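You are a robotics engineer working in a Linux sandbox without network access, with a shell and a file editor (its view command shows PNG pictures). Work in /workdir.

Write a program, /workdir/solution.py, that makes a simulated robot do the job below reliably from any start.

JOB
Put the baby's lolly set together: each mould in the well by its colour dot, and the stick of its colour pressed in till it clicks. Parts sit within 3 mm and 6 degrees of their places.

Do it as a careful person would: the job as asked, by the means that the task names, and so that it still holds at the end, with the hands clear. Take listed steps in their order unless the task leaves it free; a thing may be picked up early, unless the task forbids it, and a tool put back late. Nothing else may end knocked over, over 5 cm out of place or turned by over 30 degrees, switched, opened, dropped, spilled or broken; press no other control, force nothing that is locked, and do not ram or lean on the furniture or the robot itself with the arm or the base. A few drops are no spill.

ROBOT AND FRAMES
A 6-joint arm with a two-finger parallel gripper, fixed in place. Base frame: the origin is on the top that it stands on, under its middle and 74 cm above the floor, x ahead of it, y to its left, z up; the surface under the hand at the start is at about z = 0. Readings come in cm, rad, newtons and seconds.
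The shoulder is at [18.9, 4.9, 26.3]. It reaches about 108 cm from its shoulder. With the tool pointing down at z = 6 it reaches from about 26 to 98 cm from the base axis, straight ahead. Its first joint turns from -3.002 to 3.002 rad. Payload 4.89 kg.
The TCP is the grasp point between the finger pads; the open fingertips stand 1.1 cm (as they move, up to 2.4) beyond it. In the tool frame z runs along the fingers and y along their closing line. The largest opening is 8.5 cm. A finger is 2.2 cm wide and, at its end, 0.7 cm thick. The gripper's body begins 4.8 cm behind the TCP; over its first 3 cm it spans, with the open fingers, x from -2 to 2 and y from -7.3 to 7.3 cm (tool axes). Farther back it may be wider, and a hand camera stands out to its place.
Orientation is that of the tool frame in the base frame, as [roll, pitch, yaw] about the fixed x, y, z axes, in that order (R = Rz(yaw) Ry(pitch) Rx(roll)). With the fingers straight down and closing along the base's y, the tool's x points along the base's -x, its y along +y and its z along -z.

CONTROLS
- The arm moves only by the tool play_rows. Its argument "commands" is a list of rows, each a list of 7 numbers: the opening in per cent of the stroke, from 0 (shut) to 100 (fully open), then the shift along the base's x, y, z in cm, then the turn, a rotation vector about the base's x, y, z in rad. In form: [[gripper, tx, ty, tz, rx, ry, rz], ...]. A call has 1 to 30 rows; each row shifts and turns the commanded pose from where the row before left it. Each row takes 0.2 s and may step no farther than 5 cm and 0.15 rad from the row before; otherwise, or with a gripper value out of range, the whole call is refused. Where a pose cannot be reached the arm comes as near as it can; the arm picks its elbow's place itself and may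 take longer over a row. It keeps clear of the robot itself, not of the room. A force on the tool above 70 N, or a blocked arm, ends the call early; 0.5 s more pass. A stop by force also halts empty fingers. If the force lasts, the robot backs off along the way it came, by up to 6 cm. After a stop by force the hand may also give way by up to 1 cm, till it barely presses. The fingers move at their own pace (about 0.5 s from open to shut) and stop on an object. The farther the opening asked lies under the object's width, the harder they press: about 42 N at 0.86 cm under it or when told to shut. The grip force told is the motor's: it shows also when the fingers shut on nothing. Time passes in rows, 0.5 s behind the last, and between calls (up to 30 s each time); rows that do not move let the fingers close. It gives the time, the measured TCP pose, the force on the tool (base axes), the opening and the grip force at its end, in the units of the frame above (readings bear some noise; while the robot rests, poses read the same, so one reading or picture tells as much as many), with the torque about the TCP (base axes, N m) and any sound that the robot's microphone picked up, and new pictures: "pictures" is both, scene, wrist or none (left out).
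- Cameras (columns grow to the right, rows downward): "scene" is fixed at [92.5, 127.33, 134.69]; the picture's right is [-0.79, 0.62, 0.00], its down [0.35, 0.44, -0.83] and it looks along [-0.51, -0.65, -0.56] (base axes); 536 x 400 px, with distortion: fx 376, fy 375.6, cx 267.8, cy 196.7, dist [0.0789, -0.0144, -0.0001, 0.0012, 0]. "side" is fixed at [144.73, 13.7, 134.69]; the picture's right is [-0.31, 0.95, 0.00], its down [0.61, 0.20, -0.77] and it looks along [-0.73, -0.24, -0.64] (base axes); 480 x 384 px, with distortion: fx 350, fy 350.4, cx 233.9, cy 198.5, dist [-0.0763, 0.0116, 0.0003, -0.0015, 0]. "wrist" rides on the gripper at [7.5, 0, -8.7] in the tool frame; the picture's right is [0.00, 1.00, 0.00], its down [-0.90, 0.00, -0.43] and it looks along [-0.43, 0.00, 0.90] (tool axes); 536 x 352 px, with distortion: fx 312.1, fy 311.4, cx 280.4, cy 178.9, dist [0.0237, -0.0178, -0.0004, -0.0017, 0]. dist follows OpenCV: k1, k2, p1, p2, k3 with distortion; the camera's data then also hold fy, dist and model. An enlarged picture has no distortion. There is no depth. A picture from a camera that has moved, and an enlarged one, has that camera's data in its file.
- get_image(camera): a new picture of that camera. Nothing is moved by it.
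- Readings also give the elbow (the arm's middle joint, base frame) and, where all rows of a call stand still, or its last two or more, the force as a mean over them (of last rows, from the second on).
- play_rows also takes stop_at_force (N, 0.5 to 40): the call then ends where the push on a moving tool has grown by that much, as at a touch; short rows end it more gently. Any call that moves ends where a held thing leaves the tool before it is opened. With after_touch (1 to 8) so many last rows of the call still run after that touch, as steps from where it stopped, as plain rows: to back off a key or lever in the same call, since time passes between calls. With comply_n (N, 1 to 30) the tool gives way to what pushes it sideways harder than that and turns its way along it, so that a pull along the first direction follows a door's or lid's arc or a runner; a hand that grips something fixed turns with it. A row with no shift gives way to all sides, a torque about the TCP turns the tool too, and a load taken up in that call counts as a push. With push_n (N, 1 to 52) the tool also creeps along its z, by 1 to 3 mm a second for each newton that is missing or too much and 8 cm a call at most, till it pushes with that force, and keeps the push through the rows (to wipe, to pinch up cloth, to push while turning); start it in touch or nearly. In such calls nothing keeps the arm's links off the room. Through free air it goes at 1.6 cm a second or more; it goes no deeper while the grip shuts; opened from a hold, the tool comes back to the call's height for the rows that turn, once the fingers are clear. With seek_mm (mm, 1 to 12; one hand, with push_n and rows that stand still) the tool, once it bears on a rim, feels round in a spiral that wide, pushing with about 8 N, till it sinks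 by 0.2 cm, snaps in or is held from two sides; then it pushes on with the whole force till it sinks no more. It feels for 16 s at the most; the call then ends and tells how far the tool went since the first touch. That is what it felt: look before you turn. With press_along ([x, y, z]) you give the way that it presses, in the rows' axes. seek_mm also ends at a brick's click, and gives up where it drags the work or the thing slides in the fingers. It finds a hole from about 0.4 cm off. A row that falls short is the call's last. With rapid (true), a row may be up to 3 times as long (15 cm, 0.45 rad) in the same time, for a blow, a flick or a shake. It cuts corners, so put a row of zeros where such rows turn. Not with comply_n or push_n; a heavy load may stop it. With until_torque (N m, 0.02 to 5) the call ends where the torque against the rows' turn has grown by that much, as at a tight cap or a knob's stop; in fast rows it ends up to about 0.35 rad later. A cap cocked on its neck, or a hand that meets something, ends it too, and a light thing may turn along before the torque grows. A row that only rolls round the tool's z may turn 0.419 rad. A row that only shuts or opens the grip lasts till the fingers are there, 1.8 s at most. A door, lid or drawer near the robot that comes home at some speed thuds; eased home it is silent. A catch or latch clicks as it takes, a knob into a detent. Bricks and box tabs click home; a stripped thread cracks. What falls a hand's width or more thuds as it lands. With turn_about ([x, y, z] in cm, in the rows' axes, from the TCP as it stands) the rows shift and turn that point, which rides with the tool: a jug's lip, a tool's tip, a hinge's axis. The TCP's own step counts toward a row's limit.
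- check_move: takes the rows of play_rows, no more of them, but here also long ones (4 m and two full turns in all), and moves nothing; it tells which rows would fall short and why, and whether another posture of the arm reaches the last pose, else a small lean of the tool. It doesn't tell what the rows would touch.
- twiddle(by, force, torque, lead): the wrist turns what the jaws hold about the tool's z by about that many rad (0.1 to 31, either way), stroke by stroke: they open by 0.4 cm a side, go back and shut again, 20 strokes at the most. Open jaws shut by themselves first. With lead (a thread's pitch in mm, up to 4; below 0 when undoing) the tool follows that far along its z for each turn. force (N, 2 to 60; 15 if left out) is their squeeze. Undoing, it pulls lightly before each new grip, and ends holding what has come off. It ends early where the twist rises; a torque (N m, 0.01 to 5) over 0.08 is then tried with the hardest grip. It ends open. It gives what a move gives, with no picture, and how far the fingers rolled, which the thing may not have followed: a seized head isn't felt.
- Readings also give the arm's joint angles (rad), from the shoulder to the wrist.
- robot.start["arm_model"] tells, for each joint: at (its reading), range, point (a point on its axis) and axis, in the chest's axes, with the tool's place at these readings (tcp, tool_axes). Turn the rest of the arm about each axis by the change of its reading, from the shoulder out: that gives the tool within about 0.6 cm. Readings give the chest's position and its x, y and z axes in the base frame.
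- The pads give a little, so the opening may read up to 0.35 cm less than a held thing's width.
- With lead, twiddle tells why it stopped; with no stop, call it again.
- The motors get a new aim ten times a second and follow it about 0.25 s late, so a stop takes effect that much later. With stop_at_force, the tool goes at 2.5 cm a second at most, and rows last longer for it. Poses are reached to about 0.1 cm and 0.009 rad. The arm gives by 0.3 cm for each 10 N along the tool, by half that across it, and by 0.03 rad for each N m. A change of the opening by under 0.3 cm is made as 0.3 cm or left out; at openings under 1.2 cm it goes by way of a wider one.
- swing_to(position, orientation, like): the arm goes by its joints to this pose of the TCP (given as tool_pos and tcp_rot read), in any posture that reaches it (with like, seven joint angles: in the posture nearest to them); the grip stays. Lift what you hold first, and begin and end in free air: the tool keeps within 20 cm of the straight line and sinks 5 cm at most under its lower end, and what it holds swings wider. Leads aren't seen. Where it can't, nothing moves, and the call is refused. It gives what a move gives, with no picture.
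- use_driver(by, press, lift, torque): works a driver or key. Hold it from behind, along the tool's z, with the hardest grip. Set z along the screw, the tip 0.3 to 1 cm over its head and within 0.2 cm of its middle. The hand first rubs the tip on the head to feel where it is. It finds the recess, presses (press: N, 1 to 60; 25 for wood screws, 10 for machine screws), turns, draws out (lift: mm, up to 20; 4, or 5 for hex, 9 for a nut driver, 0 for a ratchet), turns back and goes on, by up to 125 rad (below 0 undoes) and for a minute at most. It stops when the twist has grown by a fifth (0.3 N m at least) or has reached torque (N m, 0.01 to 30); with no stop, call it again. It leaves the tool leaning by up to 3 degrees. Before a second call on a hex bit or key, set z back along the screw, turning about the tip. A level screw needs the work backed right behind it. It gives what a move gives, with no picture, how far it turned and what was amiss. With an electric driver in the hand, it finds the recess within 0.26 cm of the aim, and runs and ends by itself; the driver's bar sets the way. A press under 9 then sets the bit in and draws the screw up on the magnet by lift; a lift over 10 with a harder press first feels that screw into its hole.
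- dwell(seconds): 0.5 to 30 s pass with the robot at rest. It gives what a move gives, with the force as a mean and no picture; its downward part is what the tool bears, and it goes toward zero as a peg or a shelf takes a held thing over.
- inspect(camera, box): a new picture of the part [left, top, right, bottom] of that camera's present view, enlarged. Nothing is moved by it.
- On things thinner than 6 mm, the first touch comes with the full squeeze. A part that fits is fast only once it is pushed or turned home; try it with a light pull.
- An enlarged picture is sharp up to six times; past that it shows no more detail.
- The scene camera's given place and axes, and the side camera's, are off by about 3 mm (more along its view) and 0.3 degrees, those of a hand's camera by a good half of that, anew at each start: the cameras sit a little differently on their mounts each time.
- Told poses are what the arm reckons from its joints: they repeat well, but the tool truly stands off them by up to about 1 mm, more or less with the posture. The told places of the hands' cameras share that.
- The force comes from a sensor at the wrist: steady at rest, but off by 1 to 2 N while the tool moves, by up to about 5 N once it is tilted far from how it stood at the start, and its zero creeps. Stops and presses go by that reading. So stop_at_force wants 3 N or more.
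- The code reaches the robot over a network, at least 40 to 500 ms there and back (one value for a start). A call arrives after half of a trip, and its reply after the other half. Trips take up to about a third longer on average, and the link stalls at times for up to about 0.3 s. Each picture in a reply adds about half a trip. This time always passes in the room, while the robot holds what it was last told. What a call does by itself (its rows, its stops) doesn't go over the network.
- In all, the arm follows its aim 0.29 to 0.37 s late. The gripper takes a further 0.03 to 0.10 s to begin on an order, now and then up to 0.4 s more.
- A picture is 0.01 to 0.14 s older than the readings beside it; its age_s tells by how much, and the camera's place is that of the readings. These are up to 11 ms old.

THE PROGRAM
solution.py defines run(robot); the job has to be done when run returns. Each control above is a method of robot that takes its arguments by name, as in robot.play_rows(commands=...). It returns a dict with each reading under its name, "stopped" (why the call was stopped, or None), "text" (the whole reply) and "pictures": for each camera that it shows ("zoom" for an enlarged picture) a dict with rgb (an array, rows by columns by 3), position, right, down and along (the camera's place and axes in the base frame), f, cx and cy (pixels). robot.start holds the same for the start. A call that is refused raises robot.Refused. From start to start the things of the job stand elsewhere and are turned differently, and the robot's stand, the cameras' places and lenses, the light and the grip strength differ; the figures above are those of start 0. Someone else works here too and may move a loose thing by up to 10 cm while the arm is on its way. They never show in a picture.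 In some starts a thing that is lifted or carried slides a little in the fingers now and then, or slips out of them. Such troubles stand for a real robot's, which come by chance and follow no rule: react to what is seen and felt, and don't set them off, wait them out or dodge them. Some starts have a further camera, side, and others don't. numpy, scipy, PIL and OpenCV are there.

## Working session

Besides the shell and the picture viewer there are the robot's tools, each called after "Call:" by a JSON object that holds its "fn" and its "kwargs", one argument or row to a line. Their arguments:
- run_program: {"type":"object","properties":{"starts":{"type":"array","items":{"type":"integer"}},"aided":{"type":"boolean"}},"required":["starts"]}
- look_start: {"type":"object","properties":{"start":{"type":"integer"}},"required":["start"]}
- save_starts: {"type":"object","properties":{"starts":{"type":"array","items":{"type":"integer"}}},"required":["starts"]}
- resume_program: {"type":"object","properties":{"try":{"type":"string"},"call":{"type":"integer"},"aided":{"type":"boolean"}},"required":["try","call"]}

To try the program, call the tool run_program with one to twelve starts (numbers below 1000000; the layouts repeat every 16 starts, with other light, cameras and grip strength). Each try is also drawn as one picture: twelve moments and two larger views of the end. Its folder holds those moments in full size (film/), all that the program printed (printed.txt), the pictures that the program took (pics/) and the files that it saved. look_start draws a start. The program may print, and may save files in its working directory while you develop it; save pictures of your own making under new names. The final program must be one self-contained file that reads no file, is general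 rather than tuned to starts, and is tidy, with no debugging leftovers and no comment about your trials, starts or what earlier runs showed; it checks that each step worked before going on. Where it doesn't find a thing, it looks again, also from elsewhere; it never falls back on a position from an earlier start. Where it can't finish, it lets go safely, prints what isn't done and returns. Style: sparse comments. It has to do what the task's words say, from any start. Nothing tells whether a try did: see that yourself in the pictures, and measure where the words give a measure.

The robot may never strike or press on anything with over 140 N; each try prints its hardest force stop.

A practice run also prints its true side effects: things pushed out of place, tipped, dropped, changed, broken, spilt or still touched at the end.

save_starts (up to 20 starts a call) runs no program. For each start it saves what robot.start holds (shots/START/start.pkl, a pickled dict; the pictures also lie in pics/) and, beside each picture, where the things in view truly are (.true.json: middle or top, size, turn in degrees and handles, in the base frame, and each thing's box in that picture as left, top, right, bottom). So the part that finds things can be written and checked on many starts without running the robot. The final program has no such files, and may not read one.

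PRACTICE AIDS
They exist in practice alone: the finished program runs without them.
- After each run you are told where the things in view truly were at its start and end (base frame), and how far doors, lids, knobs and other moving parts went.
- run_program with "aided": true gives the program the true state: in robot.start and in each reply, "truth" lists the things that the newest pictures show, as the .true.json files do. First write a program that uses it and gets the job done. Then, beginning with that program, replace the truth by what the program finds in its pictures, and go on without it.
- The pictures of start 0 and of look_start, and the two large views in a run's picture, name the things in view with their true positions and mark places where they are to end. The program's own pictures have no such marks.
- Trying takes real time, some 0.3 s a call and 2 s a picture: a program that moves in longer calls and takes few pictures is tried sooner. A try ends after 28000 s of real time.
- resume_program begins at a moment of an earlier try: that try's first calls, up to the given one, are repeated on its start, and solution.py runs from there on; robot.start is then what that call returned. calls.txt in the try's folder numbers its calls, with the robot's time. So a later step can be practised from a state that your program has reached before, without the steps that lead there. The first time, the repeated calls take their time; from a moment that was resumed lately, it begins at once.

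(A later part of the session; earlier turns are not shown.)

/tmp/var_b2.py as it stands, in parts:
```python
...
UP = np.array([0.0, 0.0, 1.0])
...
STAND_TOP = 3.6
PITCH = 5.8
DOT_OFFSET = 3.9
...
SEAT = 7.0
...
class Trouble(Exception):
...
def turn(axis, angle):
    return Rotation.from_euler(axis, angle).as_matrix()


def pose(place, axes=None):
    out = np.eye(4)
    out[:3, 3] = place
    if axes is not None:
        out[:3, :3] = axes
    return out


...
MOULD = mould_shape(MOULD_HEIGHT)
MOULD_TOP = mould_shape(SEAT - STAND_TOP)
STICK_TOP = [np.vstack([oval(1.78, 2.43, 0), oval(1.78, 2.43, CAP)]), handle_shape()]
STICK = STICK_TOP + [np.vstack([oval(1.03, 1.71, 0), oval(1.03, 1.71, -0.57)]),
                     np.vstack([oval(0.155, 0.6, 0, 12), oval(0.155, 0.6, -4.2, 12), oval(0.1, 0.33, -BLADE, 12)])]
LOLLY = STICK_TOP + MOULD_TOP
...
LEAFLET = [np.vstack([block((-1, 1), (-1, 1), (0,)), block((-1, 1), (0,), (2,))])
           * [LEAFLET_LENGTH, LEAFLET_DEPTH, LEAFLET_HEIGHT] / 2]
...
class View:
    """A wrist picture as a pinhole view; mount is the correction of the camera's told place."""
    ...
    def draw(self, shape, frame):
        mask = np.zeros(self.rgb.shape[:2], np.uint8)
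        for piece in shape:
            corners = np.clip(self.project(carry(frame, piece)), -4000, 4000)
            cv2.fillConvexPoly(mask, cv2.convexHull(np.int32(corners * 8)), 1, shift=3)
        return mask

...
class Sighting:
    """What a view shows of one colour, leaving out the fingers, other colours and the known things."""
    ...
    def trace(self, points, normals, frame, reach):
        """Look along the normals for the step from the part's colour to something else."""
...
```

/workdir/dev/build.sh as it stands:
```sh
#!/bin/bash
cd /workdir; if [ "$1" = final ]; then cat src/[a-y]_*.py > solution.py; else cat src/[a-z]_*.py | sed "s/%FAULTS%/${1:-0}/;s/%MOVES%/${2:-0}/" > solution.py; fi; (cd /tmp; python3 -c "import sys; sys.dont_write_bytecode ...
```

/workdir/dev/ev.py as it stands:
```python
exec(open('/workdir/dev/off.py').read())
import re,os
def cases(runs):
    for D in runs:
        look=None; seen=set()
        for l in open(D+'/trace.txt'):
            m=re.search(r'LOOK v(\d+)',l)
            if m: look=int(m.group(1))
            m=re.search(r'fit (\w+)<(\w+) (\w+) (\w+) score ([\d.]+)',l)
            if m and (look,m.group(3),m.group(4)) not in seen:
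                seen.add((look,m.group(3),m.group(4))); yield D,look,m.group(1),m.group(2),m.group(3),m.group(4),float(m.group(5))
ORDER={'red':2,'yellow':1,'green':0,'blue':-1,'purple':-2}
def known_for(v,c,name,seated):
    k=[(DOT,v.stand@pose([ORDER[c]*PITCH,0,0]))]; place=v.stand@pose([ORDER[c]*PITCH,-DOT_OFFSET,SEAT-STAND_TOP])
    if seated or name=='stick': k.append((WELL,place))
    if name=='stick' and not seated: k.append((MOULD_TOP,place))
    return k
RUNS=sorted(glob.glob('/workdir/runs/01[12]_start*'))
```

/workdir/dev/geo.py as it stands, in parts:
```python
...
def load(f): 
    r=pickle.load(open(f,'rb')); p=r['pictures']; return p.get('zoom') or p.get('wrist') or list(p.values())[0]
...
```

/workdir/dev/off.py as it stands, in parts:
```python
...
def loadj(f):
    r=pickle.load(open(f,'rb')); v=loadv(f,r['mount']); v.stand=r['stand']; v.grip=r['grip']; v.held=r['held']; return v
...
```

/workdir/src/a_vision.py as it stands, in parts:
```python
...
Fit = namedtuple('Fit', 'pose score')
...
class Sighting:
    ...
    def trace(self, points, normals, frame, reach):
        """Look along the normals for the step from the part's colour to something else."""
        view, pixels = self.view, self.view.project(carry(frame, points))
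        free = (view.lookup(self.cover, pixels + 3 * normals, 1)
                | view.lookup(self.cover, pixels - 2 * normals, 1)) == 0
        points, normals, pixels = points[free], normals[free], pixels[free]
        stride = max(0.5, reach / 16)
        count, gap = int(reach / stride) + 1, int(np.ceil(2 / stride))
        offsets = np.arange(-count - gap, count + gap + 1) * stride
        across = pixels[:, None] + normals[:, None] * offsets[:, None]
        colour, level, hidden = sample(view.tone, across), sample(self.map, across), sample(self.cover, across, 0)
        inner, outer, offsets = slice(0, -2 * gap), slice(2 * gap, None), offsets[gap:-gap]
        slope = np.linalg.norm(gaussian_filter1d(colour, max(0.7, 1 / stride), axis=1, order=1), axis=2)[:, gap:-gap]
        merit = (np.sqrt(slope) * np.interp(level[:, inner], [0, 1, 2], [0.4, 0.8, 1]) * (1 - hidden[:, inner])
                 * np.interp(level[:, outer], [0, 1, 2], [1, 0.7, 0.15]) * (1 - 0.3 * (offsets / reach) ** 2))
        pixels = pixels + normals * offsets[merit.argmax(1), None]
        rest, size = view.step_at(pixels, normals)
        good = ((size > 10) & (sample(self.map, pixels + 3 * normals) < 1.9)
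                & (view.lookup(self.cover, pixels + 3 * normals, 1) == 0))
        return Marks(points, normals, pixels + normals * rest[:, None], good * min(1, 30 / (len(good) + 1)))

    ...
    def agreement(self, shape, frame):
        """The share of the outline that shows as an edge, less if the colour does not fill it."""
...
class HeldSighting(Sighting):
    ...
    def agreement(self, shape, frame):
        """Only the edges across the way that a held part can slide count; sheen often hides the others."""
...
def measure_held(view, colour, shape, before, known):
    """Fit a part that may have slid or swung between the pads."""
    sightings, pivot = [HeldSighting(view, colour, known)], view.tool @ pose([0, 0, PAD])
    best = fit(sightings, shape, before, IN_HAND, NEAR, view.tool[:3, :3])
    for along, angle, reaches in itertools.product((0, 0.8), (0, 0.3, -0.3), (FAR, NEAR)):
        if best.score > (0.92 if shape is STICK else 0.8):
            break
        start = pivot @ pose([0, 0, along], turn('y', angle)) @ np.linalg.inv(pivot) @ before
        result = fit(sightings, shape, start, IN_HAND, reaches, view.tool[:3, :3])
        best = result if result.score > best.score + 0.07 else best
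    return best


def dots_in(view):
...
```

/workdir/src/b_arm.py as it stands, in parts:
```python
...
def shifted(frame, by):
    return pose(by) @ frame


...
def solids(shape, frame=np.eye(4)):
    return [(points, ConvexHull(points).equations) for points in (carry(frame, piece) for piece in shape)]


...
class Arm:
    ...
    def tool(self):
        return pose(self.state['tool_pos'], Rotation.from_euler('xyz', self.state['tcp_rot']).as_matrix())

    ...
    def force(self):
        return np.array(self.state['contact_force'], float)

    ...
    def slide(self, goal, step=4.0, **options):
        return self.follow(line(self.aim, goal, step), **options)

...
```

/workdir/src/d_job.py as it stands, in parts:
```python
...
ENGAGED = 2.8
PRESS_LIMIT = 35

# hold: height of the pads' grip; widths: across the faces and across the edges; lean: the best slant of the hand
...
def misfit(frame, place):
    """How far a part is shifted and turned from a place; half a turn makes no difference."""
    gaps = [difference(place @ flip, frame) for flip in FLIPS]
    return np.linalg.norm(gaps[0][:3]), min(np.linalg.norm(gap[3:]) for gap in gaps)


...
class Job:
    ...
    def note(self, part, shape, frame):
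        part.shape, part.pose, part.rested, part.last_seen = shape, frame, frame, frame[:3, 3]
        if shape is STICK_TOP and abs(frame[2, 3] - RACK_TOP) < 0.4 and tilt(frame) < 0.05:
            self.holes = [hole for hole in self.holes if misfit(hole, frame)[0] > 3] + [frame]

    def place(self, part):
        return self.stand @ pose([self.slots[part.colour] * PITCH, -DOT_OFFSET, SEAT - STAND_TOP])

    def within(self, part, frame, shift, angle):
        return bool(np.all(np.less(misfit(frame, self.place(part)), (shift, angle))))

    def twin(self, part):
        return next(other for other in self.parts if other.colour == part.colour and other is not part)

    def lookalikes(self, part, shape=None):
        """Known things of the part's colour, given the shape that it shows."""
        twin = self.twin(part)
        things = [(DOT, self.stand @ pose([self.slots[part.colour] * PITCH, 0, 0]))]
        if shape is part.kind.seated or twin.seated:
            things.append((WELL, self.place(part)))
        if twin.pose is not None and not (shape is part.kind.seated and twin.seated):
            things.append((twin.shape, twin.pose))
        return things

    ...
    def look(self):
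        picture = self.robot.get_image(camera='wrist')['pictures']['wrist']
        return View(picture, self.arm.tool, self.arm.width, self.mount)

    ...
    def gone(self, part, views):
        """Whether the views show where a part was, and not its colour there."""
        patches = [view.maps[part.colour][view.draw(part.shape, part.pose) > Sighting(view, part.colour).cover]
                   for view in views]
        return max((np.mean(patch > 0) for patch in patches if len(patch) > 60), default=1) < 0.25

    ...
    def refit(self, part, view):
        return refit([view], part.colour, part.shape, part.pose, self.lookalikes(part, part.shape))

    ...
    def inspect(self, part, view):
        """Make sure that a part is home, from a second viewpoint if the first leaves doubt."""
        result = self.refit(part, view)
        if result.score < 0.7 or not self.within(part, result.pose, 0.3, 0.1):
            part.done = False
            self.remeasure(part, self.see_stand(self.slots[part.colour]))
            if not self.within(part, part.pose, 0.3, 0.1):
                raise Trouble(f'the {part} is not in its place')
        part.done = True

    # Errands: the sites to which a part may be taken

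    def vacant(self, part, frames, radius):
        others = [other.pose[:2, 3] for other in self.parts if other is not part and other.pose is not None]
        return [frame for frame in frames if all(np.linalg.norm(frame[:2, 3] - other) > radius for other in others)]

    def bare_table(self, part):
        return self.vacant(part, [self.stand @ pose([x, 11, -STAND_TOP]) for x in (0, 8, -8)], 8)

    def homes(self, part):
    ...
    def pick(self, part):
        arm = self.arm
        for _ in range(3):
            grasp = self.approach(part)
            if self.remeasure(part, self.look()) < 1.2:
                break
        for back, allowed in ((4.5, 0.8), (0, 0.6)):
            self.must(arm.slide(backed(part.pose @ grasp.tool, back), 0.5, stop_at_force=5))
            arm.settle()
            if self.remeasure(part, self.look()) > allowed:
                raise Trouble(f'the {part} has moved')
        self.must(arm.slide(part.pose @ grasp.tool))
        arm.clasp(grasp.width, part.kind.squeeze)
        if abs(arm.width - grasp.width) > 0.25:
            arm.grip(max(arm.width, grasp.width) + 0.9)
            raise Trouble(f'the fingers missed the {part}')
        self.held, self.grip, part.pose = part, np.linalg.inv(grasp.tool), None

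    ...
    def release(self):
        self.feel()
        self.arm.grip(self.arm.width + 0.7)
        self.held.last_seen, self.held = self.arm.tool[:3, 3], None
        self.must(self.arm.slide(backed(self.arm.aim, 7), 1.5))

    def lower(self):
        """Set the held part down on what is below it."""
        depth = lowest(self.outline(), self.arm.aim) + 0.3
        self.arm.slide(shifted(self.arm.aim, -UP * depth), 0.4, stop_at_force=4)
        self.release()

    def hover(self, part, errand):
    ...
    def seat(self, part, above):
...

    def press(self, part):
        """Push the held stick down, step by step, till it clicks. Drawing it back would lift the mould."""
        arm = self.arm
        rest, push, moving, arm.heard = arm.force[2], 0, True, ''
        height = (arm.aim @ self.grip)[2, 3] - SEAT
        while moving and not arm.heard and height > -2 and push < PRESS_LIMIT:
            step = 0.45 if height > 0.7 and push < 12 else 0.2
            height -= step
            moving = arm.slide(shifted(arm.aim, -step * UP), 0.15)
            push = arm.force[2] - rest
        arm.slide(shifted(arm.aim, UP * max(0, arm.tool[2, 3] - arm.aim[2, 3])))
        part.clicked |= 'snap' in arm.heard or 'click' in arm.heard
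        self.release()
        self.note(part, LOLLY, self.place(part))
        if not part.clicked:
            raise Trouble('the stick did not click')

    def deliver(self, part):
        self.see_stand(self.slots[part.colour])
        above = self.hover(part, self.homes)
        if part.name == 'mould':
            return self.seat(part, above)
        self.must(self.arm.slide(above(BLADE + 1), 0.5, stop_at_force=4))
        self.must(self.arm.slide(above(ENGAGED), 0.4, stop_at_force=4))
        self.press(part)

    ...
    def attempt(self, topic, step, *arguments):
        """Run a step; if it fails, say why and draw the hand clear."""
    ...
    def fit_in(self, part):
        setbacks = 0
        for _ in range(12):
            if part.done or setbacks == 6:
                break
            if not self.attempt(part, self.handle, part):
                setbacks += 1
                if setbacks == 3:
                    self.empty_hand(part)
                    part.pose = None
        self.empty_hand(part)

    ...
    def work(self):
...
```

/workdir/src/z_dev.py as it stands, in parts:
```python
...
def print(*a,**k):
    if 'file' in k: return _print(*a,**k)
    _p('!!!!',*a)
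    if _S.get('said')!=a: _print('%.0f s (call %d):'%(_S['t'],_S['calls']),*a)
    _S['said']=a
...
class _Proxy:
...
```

```bash
cd /workdir; python3 - <<'EOF'
s=open('src/a_vision.py').read()
a="""        merit = (np.sqrt(slope) * np.interp(level[:, inner], [0, 1, 2], [0.4, 0.8, 1]) * (1 - hidden[:, inner])
                 * np.interp(level[:, outer], [0, 1, 2], [1, 0.7, 0.15]) * (1 - 0.3 * (offsets / reach) ** 2))
"""
b="""        merit = (np.tanh(slope / min(1, stride) / 20) * (1 - hidden[:, inner]) * (1 - 0.3 * (offsets / reach) ** 2)
                 * np.interp(level[:, inner], [0, 1, 2], [0.55, 0.85, 1])
                 * np.interp(level[:, outer], [0, 1, 2], [1, 0.7, 0.15]))
"""
assert a in s; s=s.replace(a,b)
a="""        best = result if result.score > best.score + 0.07 else best
    return best
"""
b="""        best = result if result.score > best.score + 0.07 else best
    unmoved = Fit(before, sightings[0].agreement(shape, before) or 0.0)
    return best if best.score > min(0.9, unmoved.score + 0.1) else unmoved
"""
assert a in s; s=s.replace(a,b)
open('src/a_vision.py','w').write(s)
EOF
sed -n 214,230p runs/024_start5009/calls.txt
cat > solution.py <<'EOF'
import numpy as np
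def run(robot):
    def tell(r,what):
        print(what,r['tool_pos'],r['contact_force'],[(t['name'],t['centre'],t['yaw'],t['tilt']) for t in r.get('truth') or [] if 'green' in t['name']])
    tell(robot.start,'start')
    g=100*0.3/8.5
    tell(robot.play_rows(commands=[[g,0,0,0,0,0,0]]*3,pictures='both'),'wait')
    tell(robot.play_rows(commands=[[g,0,0,1,0,0,0]]*8,pictures='wrist'),'up')
    tell(robot.play_rows(commands=[[g,0.6,0.8,0,0,0,0]]*4,pictures='wrist'),'aside')
EOF
```

```text
214 265.4 s get_image
215 268.2 s play_rows
216 270.4 s play_rows
217 271.9 s play_rows
218 273.4 s play_rows
219 274.9 s play_rows
220 276.3 s play_rows
221 277.8 s play_rows
222 278.9 s play_rows
223 279.9 s play_rows
224 281.0 s play_rows
225 282.1 s play_rows
226 283.1 s play_rows
227 284.2 s play_rows
228 285.1 s play_rows
229 285.8 s play_rows
230 288.0 s play_rows
```

Call:
{"fn": "resume_program", "kwargs": {
  "try": "024_start5009",
  "call": 219,
  "aided": true
}}

```text
start 5009: the program ran to its end; ended at 280 s after 3 calls; force stops 0; side effects: wj green stick is still touched; picture: runs/025_start5009/film.png
truly, at the start (base frame, cm): lolly stand middle [41.8, 9.1, 1.8], turned -130.0 degrees; red lolly mould middle [75.8, 26.1, 3.5], turned -143.0 degrees; yellow lolly mould middle [61.6, 26.6, 3.5], turned -143.0 degrees; green lolly mould middle [70.3, 33.3, 3.5], turned -143.0 degrees; blue lolly mould middle [67.0, 19.5, 3.5], turned -143.0 degrees; purple lolly mould middle [68.7, 26.4, 3.5], turned -143.0 degrees; red lolly stick middle [34.0, -25.5, 5.1], turned -42.0 degrees; yellow lolly stick middle [22.0, -14.6, 5.1], turned -42.0 degrees; green lolly stick middle [30.0, -21.9, 5.1], turned -42.0 degrees; blue lolly stick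 middle [18.0, -11.0, 5.1], turned -42.0 degrees; purple lolly stick middle [26.0, -18.3, 5.1], turned -42.0 degrees; leaflet middle [63.3, -12.3, 13.3], turned -135.0 degrees; cream stick tray middle [26.0, -18.3, 2.8], turned -132.0 degrees
truly, at the end (base frame, cm): lolly stand middle [41.8, 9.2, 1.8], turned -130.0 degrees; red lolly mould middle [49.9, 17.6, 3.9], turned -130.0 degrees; yellow lolly mould middle [46.1, 13.2, 3.9], turned -129.0 degrees; green lolly mould middle [42.0, 8.2, 3.7], turned -114.0 degrees; blue lolly mould middle [67.0, 19.5, 3.5], turned -143.0 degrees; purple lolly mould middle [68.7, 26.4, 3.5], turned -143.0 degrees; red lolly stick middle [49.9, 17.7, 6.5], turned -130.0 degrees; yellow lolly stick middle [46.1, 13.2, 6.5], turned -129.0 degrees; green lolly stick middle [44.9, 11.9, 16.0], turned 50.0 degrees; blue lolly stick middle [18.0, -11.0, 5.1], turned -42.0 degrees; purple lolly stick middle [26.0, -18.3, 5.1], turned -42.0 degrees; leaflet middle [63.3, -12.3, 13.3], turned -135.0 degrees; cream mould tray middle [68.7, 26.4, 0.7], turned -143.0 degrees; cream stick tray middle [26.0, -18.3, 2.8], turned -132.0 degrees
start [42.09, 8.92, 11.79] [-0.9, -0.4, -0.6] [('green lolly mould', [41.9, 8.1, 3.6], -114.0, 1), ('green lolly stick', [42.5, 8.6, 8.0], 50.0, 1)]
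wait [42.09, 8.92, 11.79] [-1.2, -0.2, -0.5] [('green lolly mould', [42.0, 8.2, 3.6], -114.0, 0), ('green lolly stick', [42.5, 8.6, 8.0], 50.0, 1)]
up [42.06, 8.9, 19.75] [-0.6, -0.1, -0.7] [('green lolly mould', [42.0, 8.2, 3.7], -114.0, 0), ('green lolly stick', [42.5, 8.6, 16.0], 50.0, 0)]
aside [44.49, 12.16, 19.78] [-1.2, 0.4, -0.7] [('green lolly mould', [42.0, 8.2, 3.7], -114.0, 0), ('green lolly stick', [44.9, 11.9, 16.0], 50.0, 0)]
```

```bash
cd /workdir/runs/025_start5009; ls pics; python3 - <<'EOF'
import cv2,numpy as np,glob
fs=sorted(glob.glob('pics/*wrist.png'))[-3:]
cv2.imwrite('/tmp/a.png',np.hstack([cv2.imread(f) for f in fs]))
EOF
```

```text
253_scene.json
253_scene.png
253_wrist.json
253_wrist.png
254_wrist.json
254_wrist.png
255_wrist.json
255_wrist.png
```

View /tmp/a.png

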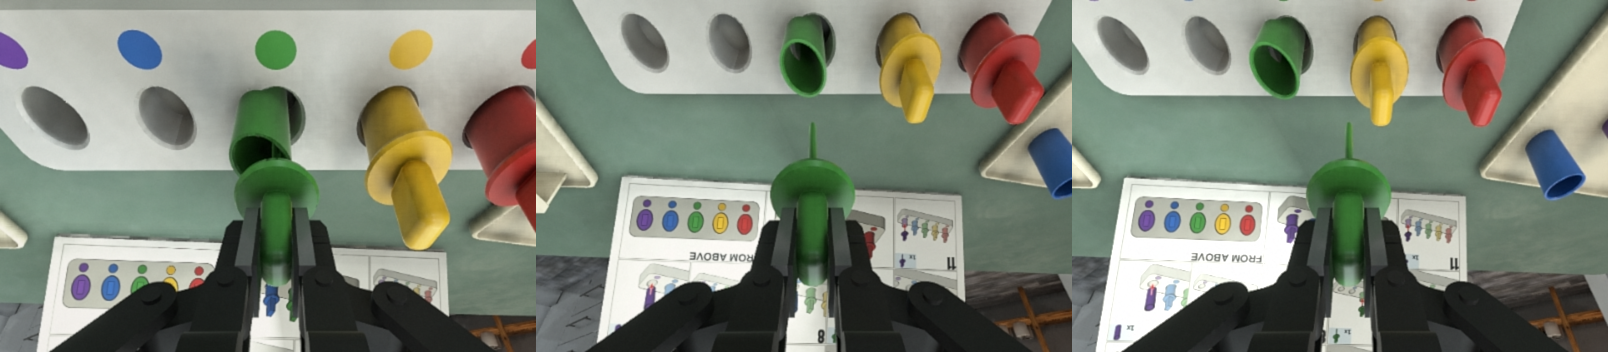

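```bash
cd /workdir; python3 - <<'EOF'
import re,numpy as np
def seqs(f):
    seq=[];pre=[]
    for l in open(f):
        m=re.search(r'press\S* \d+ \[(.*?)\] F \[(.*?)\]',l)
        if m: seq.append((np.array(m[1].split(),float),np.array(m[2].split(),float),'heard' in l,re.search(r'limit at (\d+)',l)))
        elif seq and ' #' in l: yield seq,pre; seq=[]
        elif 'fit take_stock' in l or 'fit check_grip' in l: pre=l
for f in ('020_start3','017_start2013','017_start2012','017_start2005','024_start5009'):
    for seq,pre in seqs(f'runs/{f}/trace.txt'):
        if max(s[1][2] for s in seq)>9 or sum(s[1][2]>3.5 for s in seq)>1:
            print(f,' '.join('%.2f:%.0f%s%s'%(s[0][2],s[1][2],'*' if s[2] else '','!'+s[3][1] if s[3] else '') for s in seq))
            if f!='024_start5009': print('     ',pre.strip()[:200])
EOF
```

```text
020_start3 12.72:-1 12.27:-0 11.77:-1 11.35:-0 10.96:1 10.94:7 10.92:9 10.91:14 10.34:7* 10.35:1
      249.2      fit check_grip<hover red stick score 1.00 [60.36 -16.04 16.62] yaw -160.5 tilt 0.3 | err [0.06 -0.04 0.02] yaw -0.5 true tilt 0 slide [0.06 -0.04 -0.02 -0.00 0.00 0.00]
020_start3 12.71:-1 12.23:-1 11.82:-1 11.31:-1 10.92:-0 10.75:-0 10.72:4 10.52:4 10.31:5* 10.32:1
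      346.2      fit check_grip<hover yellow stick score 0.99 [54.91 -17.99 16.63] yaw -160.7 tilt 0.2 | err [0.01 -0.09 0.03] yaw 0.3 true tilt 0 slide [0.05 -0.06 -0.11 -0.00 -0.00 0.00]
020_start3 12.74:-2 12.24:-1 11.82:-2 11.32:-1 10.88:-1 10.72:-0 10.69:4 10.49:4 10.33:6* 10.35:1
      616.5      fit check_grip<hover blue stick score 0.97 [43.96 -21.88 16.65] yaw -160.2 tilt 0.5 | err [-0.04 -0.08 0.05] yaw -0.2 true tilt 0 slide [0.05 -0.06 -0.11 -0.00 -0.00 -0.00]
020_start3 12.62:-2 12.19:-1 11.75:-2 11.31:-1 10.87:-1 10.66:-1 10.64:4 10.39:4* 10.39:-0
      715.9      fit check_grip<hover purple stick score 0.99 [38.47 -23.69 16.67] yaw -160.1 tilt 0.2 | err [-0.03 -0.09 0.07] yaw -0.1 true tilt 0 slide [0.14 -0.06 -0.14 -0.00 0.00 -0.00]
017_start2013 12.65:0 12.24:-0 11.81:-0 11.35:-0 10.82:0 10.66:0 10.63:4 10.59:6 10.29:6* 10.31:3
      110.0      fit check_grip<deliver red stick score 0.97 [58.24 -24.10 16.67] yaw -0.1 tilt 0.4 slide [0.10 -0.03 -0.04 0.00 -0.00 0.00]
017_start2013 12.74:2 12.34:3 11.77:-0 11.54:5 10.87:-0 10.73:2 10.71:5 10.58:7 10.40:5* 10.40:0
      190.4      fit check_grip<deliver yellow stick score 1.00 [52.48 -24.18 16.64] yaw 0.2 tilt 0.2 slide [0.08 -0.03 -0.03 -0.00 -0.00 -0.00]
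017_start2013 12.69:-0 12.19:-0 11.72:-1 11.31:-0 10.88:-0 10.79:2 10.77:8 10.75:13 10.20:4* 10.21:1
      272.2      fit check_grip<deliver green stick score 1.00 [46.68 -24.26 16.68] yaw 0.4 tilt 0.4 slide [-0.02 -0.03 -0.05 0.00 0.01 -0.00]
017_start2013 12.71:1 12.36:3 11.94:4 11.47:5 11.06:5 10.86:4 10.62:4 10.45:5 10.31:5* 10.30:0
      353.8      fit check_grip<deliver blue stick score 1.00 [40.88 -24.36 16.65] yaw -179.6 tilt 0.3 slide [0.01 -0.03 0.00 -0.00 0.00 -0.00]
017_start2013 12.73:1 12.29:3 12.00:5 11.48:5 11.02:4 10.85:5 10.61:5 10.46:5 10.28:6* 10.30:1
      436.4      fit check_grip<deliver purple stick score 0.99 [35.07 -24.27 16.58] yaw -179.9 tilt 0.2 slide [0.08 -0.02 -0.07 -0.00 0.00 -0.00]
017_start2012 12.67:1 12.29:4 12.04:8 11.32:2 10.86:1 10.64:2 10.59:4 10.56:8 10.25:6* 10.25:3
      120.0      fit check_grip<deliver red stick score 1.00 [61.40 -23.25 16.68] yaw -174.4 tilt 0.1 slide [0.02 -0.01 -0.07 -0.00 0.00 -0.00]
017_start2012 12.69:2 12.20:2 11.79:2 11.32:2 10.88:1 10.68:2 10.62:5 10.58:8 10.33:7* 10.34:2
      211.2      fit check_grip<deliver yellow stick score 0.96 [55.65 -23.71 16.65] yaw -174.6 tilt 0.3 slide [0.13 0.03 -0.07 -0.00 0.00 0.00]
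017_start2012 12.76:3 12.31:3 12.02:9 11.54:7 11.06:6 10.89:6 10.64:6 10.52:8 10.29:7* 10.30:2
      304.0      fit check_grip<deliver green stick score 0.96 [49.89 -24.43 16.66] yaw -174.5 tilt 0.3 slide [-0.01 0.02 -0.06 -0.00 -0.01 0.00]
017_start2012 12.67:1 12.26:2 11.74:2 11.33:2 10.89:1 10.72:2 10.69:6 10.48:7 10.32:7* 10.34:2
      395.8      fit check_grip<deliver blue stick score 1.00 [44.11 -24.89 16.53] yaw -174.5 tilt 0.2 slide [0.08 0.02 0.01 -0.00 -0.00 -0.00]
017_start2012 12.68:2 12.36:4 11.75:1 11.39:1 10.93:2 10.71:2 10.64:4 10.58:8 10.27:8* 10.29:3
      486.5      fit check_grip<deliver purple stick score 1.00 [38.32 -25.52 16.58] yaw 5.6 tilt 0.2 slide [0.03 0.08 0.01 -0.01 0.00 0.00]
017_start2005 12.74:2 12.30:3 12.00:6 11.60:6 11.06:6 10.87:5 10.71:5 10.59:6 10.35:6* 10.37:2
      97.3      fit check_grip<deliver red stick score 0.96 [57.61 -23.18 16.69] yaw -2.3 tilt 0.5 slide [-0.01 -0.02 -0.09 0.00 -0.01 -0.00]
017_start2005 12.71:0 12.27:1 11.82:1 11.36:0 10.92:0 10.70:1 10.67:5 10.47:5 10.32:7* 10.34:2
      170.7      fit check_grip<deliver yellow stick score 1.00 [51.77 -22.94 16.70] yaw 178.0 tilt 0.2 slide [0.07 -0.02 -0.07 -0.00 0.00 -0.00]
017_start2005 12.71:0 12.28:1 11.77:0 11.31:0 10.85:0 10.70:0 10.59:3 10.46:6 10.29:6* 10.30:1
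      245.7      fit check_grip<deliver green stick score 0.96 [46.01 -22.74 16.66] yaw 177.8 tilt 0.3 slide [0.04 -0.05 -0.04 0.00 0.01 -0.00]
017_start2005 13.09:2 12.70:3 12.29:5 11.83:5 11.35:5 11.20:5 11.00:6 10.82:5 10.64:7* 10.66:2
      320.6      fit check_grip<deliver blue stick score 1.00 [40.21 -22.59 16.29] yaw 178.2 tilt 1.4 slide [0.15 -0.03 0.27 -0.01 -0.03 -0.00]
017_start2005 12.70:0 12.23:1 11.71:0 11.47:5 11.08:5 10.75:4 10.65:5 10.45:6 10.24:6 10.07:6* 10.10:2
      396.1      fit check_grip<deliver purple stick score 0.99 [34.39 -22.37 16.66] yaw 177.9 tilt 0.4 slide [0.07 -0.02 -0.01 -0.01 -0.00 0.00]
024_start5009 12.70:2 12.21:0 11.78:0 11.34:0 11.09:5 10.88:5 10.64:5 10.55:7 10.27:5* 10.28:0
024_start5009 12.65:0 12.21:0 11.79:0 11.32:0 10.80:0 10.68:-0 10.60:4 10.49:6 10.25:5* 10.27:1
024_start5009 12.67:-1 12.27:-0 11.80:-1 11.35:-1 10.92:-0 10.73:-0 10.72:6 10.70:12 10.69:16 10.66:22 10.56:27 10.72:1!138 10.53:9!100
024_start5009 10.93:5 10.91:11 10.89:17 10.88:20 10.86:24 10.71:26 10.58:27 10.60:1!91 10.62:8
024_start5009 10.73:4 10.72:10 10.71:13 10.68:19 10.66:24 10.57:29 10.56:33 10.55:38 10.63:2
024_start5009 10.84:2 10.82:8 10.81:14 10.79:20 10.77:24 10.65:26 10.56:29 10.55:35 10.62:1
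024_start5009 10.73:8 10.71:15 10.66:21 10.60:23 10.58:24 10.54:32 10.53:26 10.52:1!101 10.66:5
024_start5009 10.72:6 10.70:11 10.68:14 10.65:20 10.61:24 10.55:26 10.37:-0!88 10.38:-1
024_start5009 12.97:0 12.63:2 12.20:3 11.77:3 11.24:4 11.06:3 10.87:4 10.69:4* 10.70:0
024_start5009 12.73:1 12.37:3 11.95:5 11.47:4 11.03:5 10.84:5 10.69:5 10.42:5 10.27:6* 10.29:1
024_start5009 10.31:5 10.28:10 10.25:15 10.23:19 10.15:23 10.03:26 10.01:31 10.00:36 10.08:2
024_start5009 10.28:6 10.27:9 10.26:14 10.27:20 10.24:25 10.08:27 9.99:8 10.02:4!90
024_start5009 10.24:3 10.21:8 10.20:14 10.19:20 10.16:25 10.09:27 9.98:30 9.98:36 10.05:3
024_start5009 10.29:5 10.27:11 10.26:14 10.23:19 10.11:22 9.97:26 9.99:33 10.09:2!92 10.04:3
024_start5009 10.31:5 10.30:11 10.26:17 10.24:23 10.22:25 10.05:27 9.97:46 10.03:5
024_start5009 10.29:5 10.28:9 10.27:15 10.23:20 10.19:26 10.07:27 9.96:56 10.08:3!89
024_start5009 10.25:3 10.24:9 10.22:15 10.21:21 10.20:25 10.10:27 10.02:3!104 10.03:6
024_start5009 10.34:6 10.33:12 10.32:18 10.30:23 10.24:26 10.09:27 9.97:49 10.12:0!90
024_start5009 10.21:5 10.20:9 10.19:15 10.17:20 10.15:25 10.02:28 10.01:31 9.99:36 10.06:3
024_start5009 10.29:3 10.28:9 10.26:15 10.23:20 10.21:25 10.06:26 10.04:6 10.03:2
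024_start5009 10.30:6 10.28:12 10.27:18 10.25:23 10.20:27 10.07:27 10.12:1!102 10.03:4
024_start5009 10.29:6 10.28:12 10.27:18 10.26:23 10.23:26 10.04:27 10.01:5 10.04:9
```

```bash
cd /workdir; python3 - <<'EOF'
s=open('src/d_job.py').read()
def rep(a,b):
    global s
    assert s.count(a)==1,a; s=s.replace(a,b)
rep("PRESS_LIMIT = 35\n","ON_RIM = 0.25\nPRESS_LIMIT = 19\n")
rep("""        if twin.pose is not None and not (shape is part.kind.seated and twin.seated):
""","""        if twin is self.held:
            things.append((twin.kind.body, self.arm.tool @ self.grip))
        elif twin.pose is not None and not (shape is part.kind.seated and twin.seated):
""")
rep("""        part.done = True

""","""        part.done = True

    def check_mould(self, mould):
        \"\"\"Before its stick goes in, look whether a mould has left its place.\"\"\"
        view = self.look()
        result = self.refit(mould, view)
        if self.gone(mould, [view]) or result.score > 0.7 and not self.within(mould, result.pose, 0.45, 0.15):
            mould.done, mould.pose = False, None
            raise Trouble(f'the {mould} has left its place')

""")
a=s[s.index("    def press(self, part):"):s.index("        self.release()\n        self.note(part, LOLLY")]
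rep(a,'''    def press(self, part):
        """Push the held stick down, step by step, till it clicks."""
        def height(tool):
            return (tool @ self.grip)[2, 3] - SEAT

        arm = self.arm
        rest, push, moving, arm.heard = arm.force[2], 0, True, ''
        while moving and not arm.heard and height(arm.aim) > -2 and push < PRESS_LIMIT:
            step = 0.1 if push > 12 else 0.45 if height(arm.aim) > 0.7 else 0.2
            moving = arm.slide(shifted(arm.aim, -step * UP), 0.15)
            push = arm.force[2] - rest
        arm.slide(shifted(arm.aim, UP * max(0, arm.tool[2, 3] - arm.aim[2, 3])))
        part.clicked |= 'snap' in arm.heard or 'click' in arm.heard
        if not part.clicked and height(arm.tool) > ON_RIM:
            part.shape = STICK
            raise Trouble('the stick stands on the rim')
        # Drawing a stick back once its plug is in would lift the mould.
''')
rep("""            return self.seat(part, above)
""","""            return self.seat(part, above)
        self.check_mould(self.twin(part))
""")
rep("""            if part.done or setbacks == 6:
""","""            if part.done or setbacks == 6 or part.name == 'stick' and not self.twin(part).done:
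""")
rep("""        for _ in range(3):
            for part in self.parts:
                if part.name == 'mould' or self.twin(part).done:
                    self.fit_in(part)
""","""        for _ in range(3):
            for mould, stick in zip(self.parts[::2], self.parts[1::2]):
                for part in (mould, stick, mould, stick):
                    self.fit_in(part)
""")
open('src/d_job.py','w').write(s)
EOF
cat > /tmp/cm.py <<'EOF'
exec(open('/workdir/dev/ev.py').read())
S=[x for x in pickle.load(open('/workdir/dev/set.pkl','rb')) if x['what']=='held' and x['k']=='stick']
R=[]
for x in S:
    v=loadj(x['f']); c=x['c']; place=v.stand@pose([ORDER[c]*PITCH,-DOT_OFFSET,SEAT-STAND_TOP]); held=v.tool@x['grip']
    if np.linalg.norm(held[:2,3]-place[:2,3])>2: continue
    kn=known_for(v,c,'mould',True)+[(STICK,held)]
    r=refit([v],c,MOULD_TOP,place,kn); patch=v.maps[c][v.draw(MOULD_TOP,place)>Sighting(v,c).cover]
    R.append((r.score,*misfit(r.pose,place),np.mean(patch>0) if len(patch)>60 else 1,x['f'][14:],c))
A=np.array([r[:4] for r in R]); print(len(R)); print(np.percentile(A,[0,1,5,50,95,99,100],axis=0))
for r in sorted(R,key=lambda r:-r[1])[:5]+sorted(R)[:5]: print(np.round(r[:4],2),r[4:])
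import json
x=pickle.load(open('/workdir/runs/024_start5009/v049.pkl','rb'))
for n in(253,254,255):
    p=json.load(open(f'/workdir/runs/025_start5009/pics/{n}_wrist.json')); p['rgb']=cv2.imread(f'/workdir/runs/025_start5009/pics/{n}_wrist.png')[...,::-1]
    cam=pose(p['position'],np.array([p[k] for k in('right','down','along')]).T); v0=loadj('/workdir/runs/024_start5009/v049.pkl'); tool=cam@np.linalg.inv(v0.told)@v0.tool
    v=View(p,tool,1.22,x['mount']); v.stand=x['stand']; place=v.stand@pose([0,-DOT_OFFSET,SEAT-STAND_TOP])
    r=refit([v],'green',MOULD_TOP,place,known_for(v,'green','mould',True)+[(STICK,tool@x['grip'])]); print(n,r.score,misfit(r.pose,place),r.pose[:3,3])
EOF
python3 /tmp/cm.py
```

```text
225
[[0.9  0.01 0.   0.83]
 [0.93 0.01 0.   0.87]
 [0.97 0.02 0.   0.89]
 [1.   0.07 0.01 0.97]
 [1.   0.13 0.03 1.  ]
 [1.   0.16 0.05 1.  ]
 [1.   0.18 0.1  1.  ]]
[1.   0.18 0.04 0.98] ('022_start4001/v088.pkl', 'purple')
[1.   0.18 0.01 0.95] ('015_start60086/v023.pkl', 'red')
[0.97 0.16 0.1  0.83] ('024_start5011/v069.pkl', 'green')
[0.93 0.16 0.02 0.9 ] ('017_start2003/v049.pkl', 'green')
[1.   0.16 0.01 0.98] ('015_start4052/v062.pkl', 'blue')
[0.9  0.06 0.02 0.9 ] ('015_start100154/v049.pkl', 'green')
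[0.9  0.1  0.04 0.87] ('015_start80120/v049.pkl', 'green')
[0.93 0.16 0.02 0.9 ] ('017_start2003/v049.pkl', 'green')
[0.94 0.07 0.   0.92] ('014_start7/v049.pkl', 'green')
[0.94 0.12 0.01 0.9 ] ('014_start25/v053.pkl', 'green')
253 0.9259259259259259 (np.float64(0.7031260300902685), np.float64(0.18607562006640804)) [41.81  8.33  6.99]
254 0.9555555555555556 (np.float64(0.6123964484676467), np.float64(0.23536229102276016)) [41.94  8.28  6.99]
255 0.9767441860465116 (np.float64(0.5819294109440507), np.float64(0.22569106856705187)) [41.94  8.34  6.99]
```

```bash
cd /workdir; dev/build.sh; cat > dev/resume_tail.py <<'EOF'

def run(robot):
    x=_pk.load(open('/workdir/runs/024_start5009/v049.pkl','rb'))
    job=Job(_Proxy(robot)); job.mount,job.stand=x['mount'],x['stand']; job.slots={'red':2,'yellow':1,'green':0,'blue':-1,'purple':-2}
    job.leaflet=solids(LEAFLET,pose([63.3,-12.3,0],turn('z',np.radians(-135))))
    P={str(p):p for p in job.parts}
    for c,xy in dict(blue=(67,19.5),purple=(68.7,26.4)).items(): job.note(P[c+' mould'],MOULD,pose([*xy,6.6],turn('z',np.radians(-143))))
    for c,xy in dict(red=(34,-25.5),yellow=(22,-14.6),green=(30,-21.9),blue=(18,-11),purple=(26,-18.3)).items(): job.note(P[c+' stick'],STICK_TOP,pose([*xy,5.6],turn('z',np.radians(-42))))
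    for n in('red mould','red stick','yellow mould','yellow stick','green mould'):
        p=P[n]; job.note(p,p.kind.seated,job.place(p)); p.done=True; p.clicked=p.name=='stick'
    s=P['green stick']; s.pose=None; job.held,job.grip,job.errand=s,x['grip'],job.homes; job.arm.opening=0.3
    job.attempt(s,job.press,s)
    job.calibrate=lambda v:None; job.survey=lambda:None
    job.fit_in(s)
    job.work()
    print([str(p) for p in job.parts if not p.done])
EOF
python3 - <<'EOF'
import pickle,numpy as np
x=pickle.load(open('/workdir/runs/024_start5009/v049.pkl','rb'))
d={k:np.array(x[k]).tolist() for k in('mount','stand','grip')}
t=open('/workdir/dev/resume_tail.py').read().replace("_pk.load(open('/workdir/runs/024_start5009/v049.pkl','rb'))","{k:np.array(v) for k,v in %r.items()}"%d)
open('/workdir/solution.py','a').write(t)
EOF
```

```text
1464 solution.py
```

Call:
{"fn": "resume_program", "kwargs": {
  "try": "024_start5009",
  "call": 219,
  "aided": true
}}

```text
start 5009: the program crashed; ended at 275 s after 0 calls; force stops 0; side effects: wj green stick is still touched; picture: runs/026_start5009/film.png
truly, at the start (base frame, cm): lolly stand middle [41.8, 9.1, 1.8], turned -130.0 degrees; red lolly mould middle [75.8, 26.1, 3.5], turned -143.0 degrees; yellow lolly mould middle [61.6, 26.6, 3.5], turned -143.0 degrees; green lolly mould middle [70.3, 33.3, 3.5], turned -143.0 degrees; blue lolly mould middle [67.0, 19.5, 3.5], turned -143.0 degrees; purple lolly mould middle [68.7, 26.4, 3.5], turned -143.0 degrees; red lolly stick middle [34.0, -25.5, 5.1], turned -42.0 degrees; yellow lolly stick middle [22.0, -14.6, 5.1], turned -42.0 degrees; green lolly stick middle [30.0, -21.9, 5.1], turned -42.0 degrees; blue lolly stick middle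 [18.0, -11.0, 5.1], turned -42.0 degrees; purple lolly stick middle [26.0, -18.3, 5.1], turned -42.0 degrees; leaflet middle [63.3, -12.3, 13.3], turned -135.0 degrees; cream stick tray middle [26.0, -18.3, 2.8], turned -132.0 degrees
truly, at the end (base frame, cm): lolly stand middle [41.8, 9.2, 1.8], turned -130.0 degrees; red lolly mould middle [49.9, 17.6, 3.9], turned -130.0 degrees; yellow lolly mould middle [46.1, 13.2, 3.9], turned -129.0 degrees; green lolly mould middle [41.9, 8.1, 3.6], turned -114.0 degrees; blue lolly mould middle [67.0, 19.5, 3.5], turned -143.0 degrees; purple lolly mould middle [68.7, 26.4, 3.5], turned -143.0 degrees; red lolly stick middle [49.9, 17.7, 6.5], turned -130.0 degrees; yellow lolly stick middle [46.1, 13.2, 6.5], turned -129.0 degrees; green lolly stick middle [42.5, 8.6, 8.0], turned 50.0 degrees; blue lolly stick middle [18.0, -11.0, 5.1], turned -42.0 degrees; purple lolly stick middle [26.0, -18.3, 5.1], turned -42.0 degrees; leaflet middle [63.3, -12.3, 13.3], turned -135.0 degrees; cream stick tray middle [26.0, -18.3, 2.8], turned -132.0 degrees; cream mould tray middle [68.7, 26.4, 0.7], turned -143.0 degrees
Traceback (most recent call last):
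  File "solution.py", line 1476, in run
    job.attempt(s,job.press,s)
    ~~~~~~~~~~~^^^^^^^^^^^^^^^
  File "solution.py", line 1287, in attempt
    step(*arguments)
    ~~~~^^^^^^^^^^^^
  File "solution.py", line 1242, in press
    moving = arm.slide(shifted(arm.aim, -step * UP), 0.15)
  File "solution.py", line 605, in slide
    return self.follow(line(self.aim, goal, step), **options)
           ~~~~~~~~~~~^^^^^^^^^^^^^^^^^^^^^^^^^^^^^^^^^^^^^^^
  File "solution.py", line 1422, in _follow
    _S['rng']=np.random.default_rng(int(self.robot.start['pictures']['wrist']['rgb'].sum()))
                                        ~~~~~~~~~~~~~~~~~~~~~~~~~~~~^^^^^^^^^
KeyError: 'wrist'
```

```bash
cd /workdir; cat >> solution.py <<'EOF'
_S.update(rng=None,plan={},moves={})
EOF
```

```text
(no output)
```

Call:
{"fn": "resume_program", "kwargs": {
  "try": "024_start5009",
  "call": 219,
  "aided": true
}}

```text
start 5009: the program ran to its end; ended at 608 s after 261 calls; force stops 0; side effects: none; picture: runs/027_start5009/film.png
truly, at the start (base frame, cm): lolly stand middle [41.8, 9.1, 1.8], turned -130.0 degrees; red lolly mould middle [75.8, 26.1, 3.5], turned -143.0 degrees; yellow lolly mould middle [61.6, 26.6, 3.5], turned -143.0 degrees; green lolly mould middle [70.3, 33.3, 3.5], turned -143.0 degrees; blue lolly mould middle [67.0, 19.5, 3.5], turned -143.0 degrees; purple lolly mould middle [68.7, 26.4, 3.5], turned -143.0 degrees; red lolly stick middle [34.0, -25.5, 5.1], turned -42.0 degrees; yellow lolly stick middle [22.0, -14.6, 5.1], turned -42.0 degrees; green lolly stick middle [30.0, -21.9, 5.1], turned -42.0 degrees; blue lolly stick middle [18.0, -11.0, 5.1], turned -42.0 degrees; purple lolly stick middle [26.0, -18.3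, 5.1], turned -42.0 degrees; leaflet middle [63.3, -12.3, 13.3], turned -135.0 degrees; cream stick tray middle [26.0, -18.3, 2.8], turned -132.0 degrees
truly, at the end (base frame, cm): lolly stand middle [41.4, 8.7, 1.8], turned -130.0 degrees; red lolly mould middle [49.6, 17.0, 3.9], turned -131.0 degrees; yellow lolly mould middle [45.7, 12.6, 3.9], turned -130.0 degrees; green lolly mould middle [42.0, 8.3, 3.9], turned -133.0 degrees; blue lolly mould middle [38.3, 3.8, 3.9], turned -130.0 degrees; purple lolly mould middle [34.6, -0.6, 3.9], turned -131.0 degrees; red lolly stick middle [49.6, 17.0, 6.5], turned -131.0 degrees; yellow lolly stick middle [45.7, 12.6, 6.5], turned -131.0 degrees; green lolly stick middle [42.0, 8.3, 6.5], turned 49.0 degrees; blue lolly stick middle [38.3, 3.8, 6.6], turned 50.0 degrees; purple lolly stick middle [34.6, -0.7, 6.6], turned -131.0 degrees; leaflet middle [63.3, -12.3, 13.3], turned -135.0 degrees; cream stick tray middle [26.0, -18.3, 2.8], turned -132.0 degrees; cream mould tray middle [68.7, 26.4, 0.7], turned -143.0 degrees
284 s (call 9): green stick: the stick stands on the rim
292 s (call 19): green stick: the green mould has left its place
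solution.py:1129: RuntimeWarning: invalid value encountered in arccos
  tool, slant = shifted(tool, UP * lift), np.arccos(-tool[2, 2])
608 s (call 261): []
```

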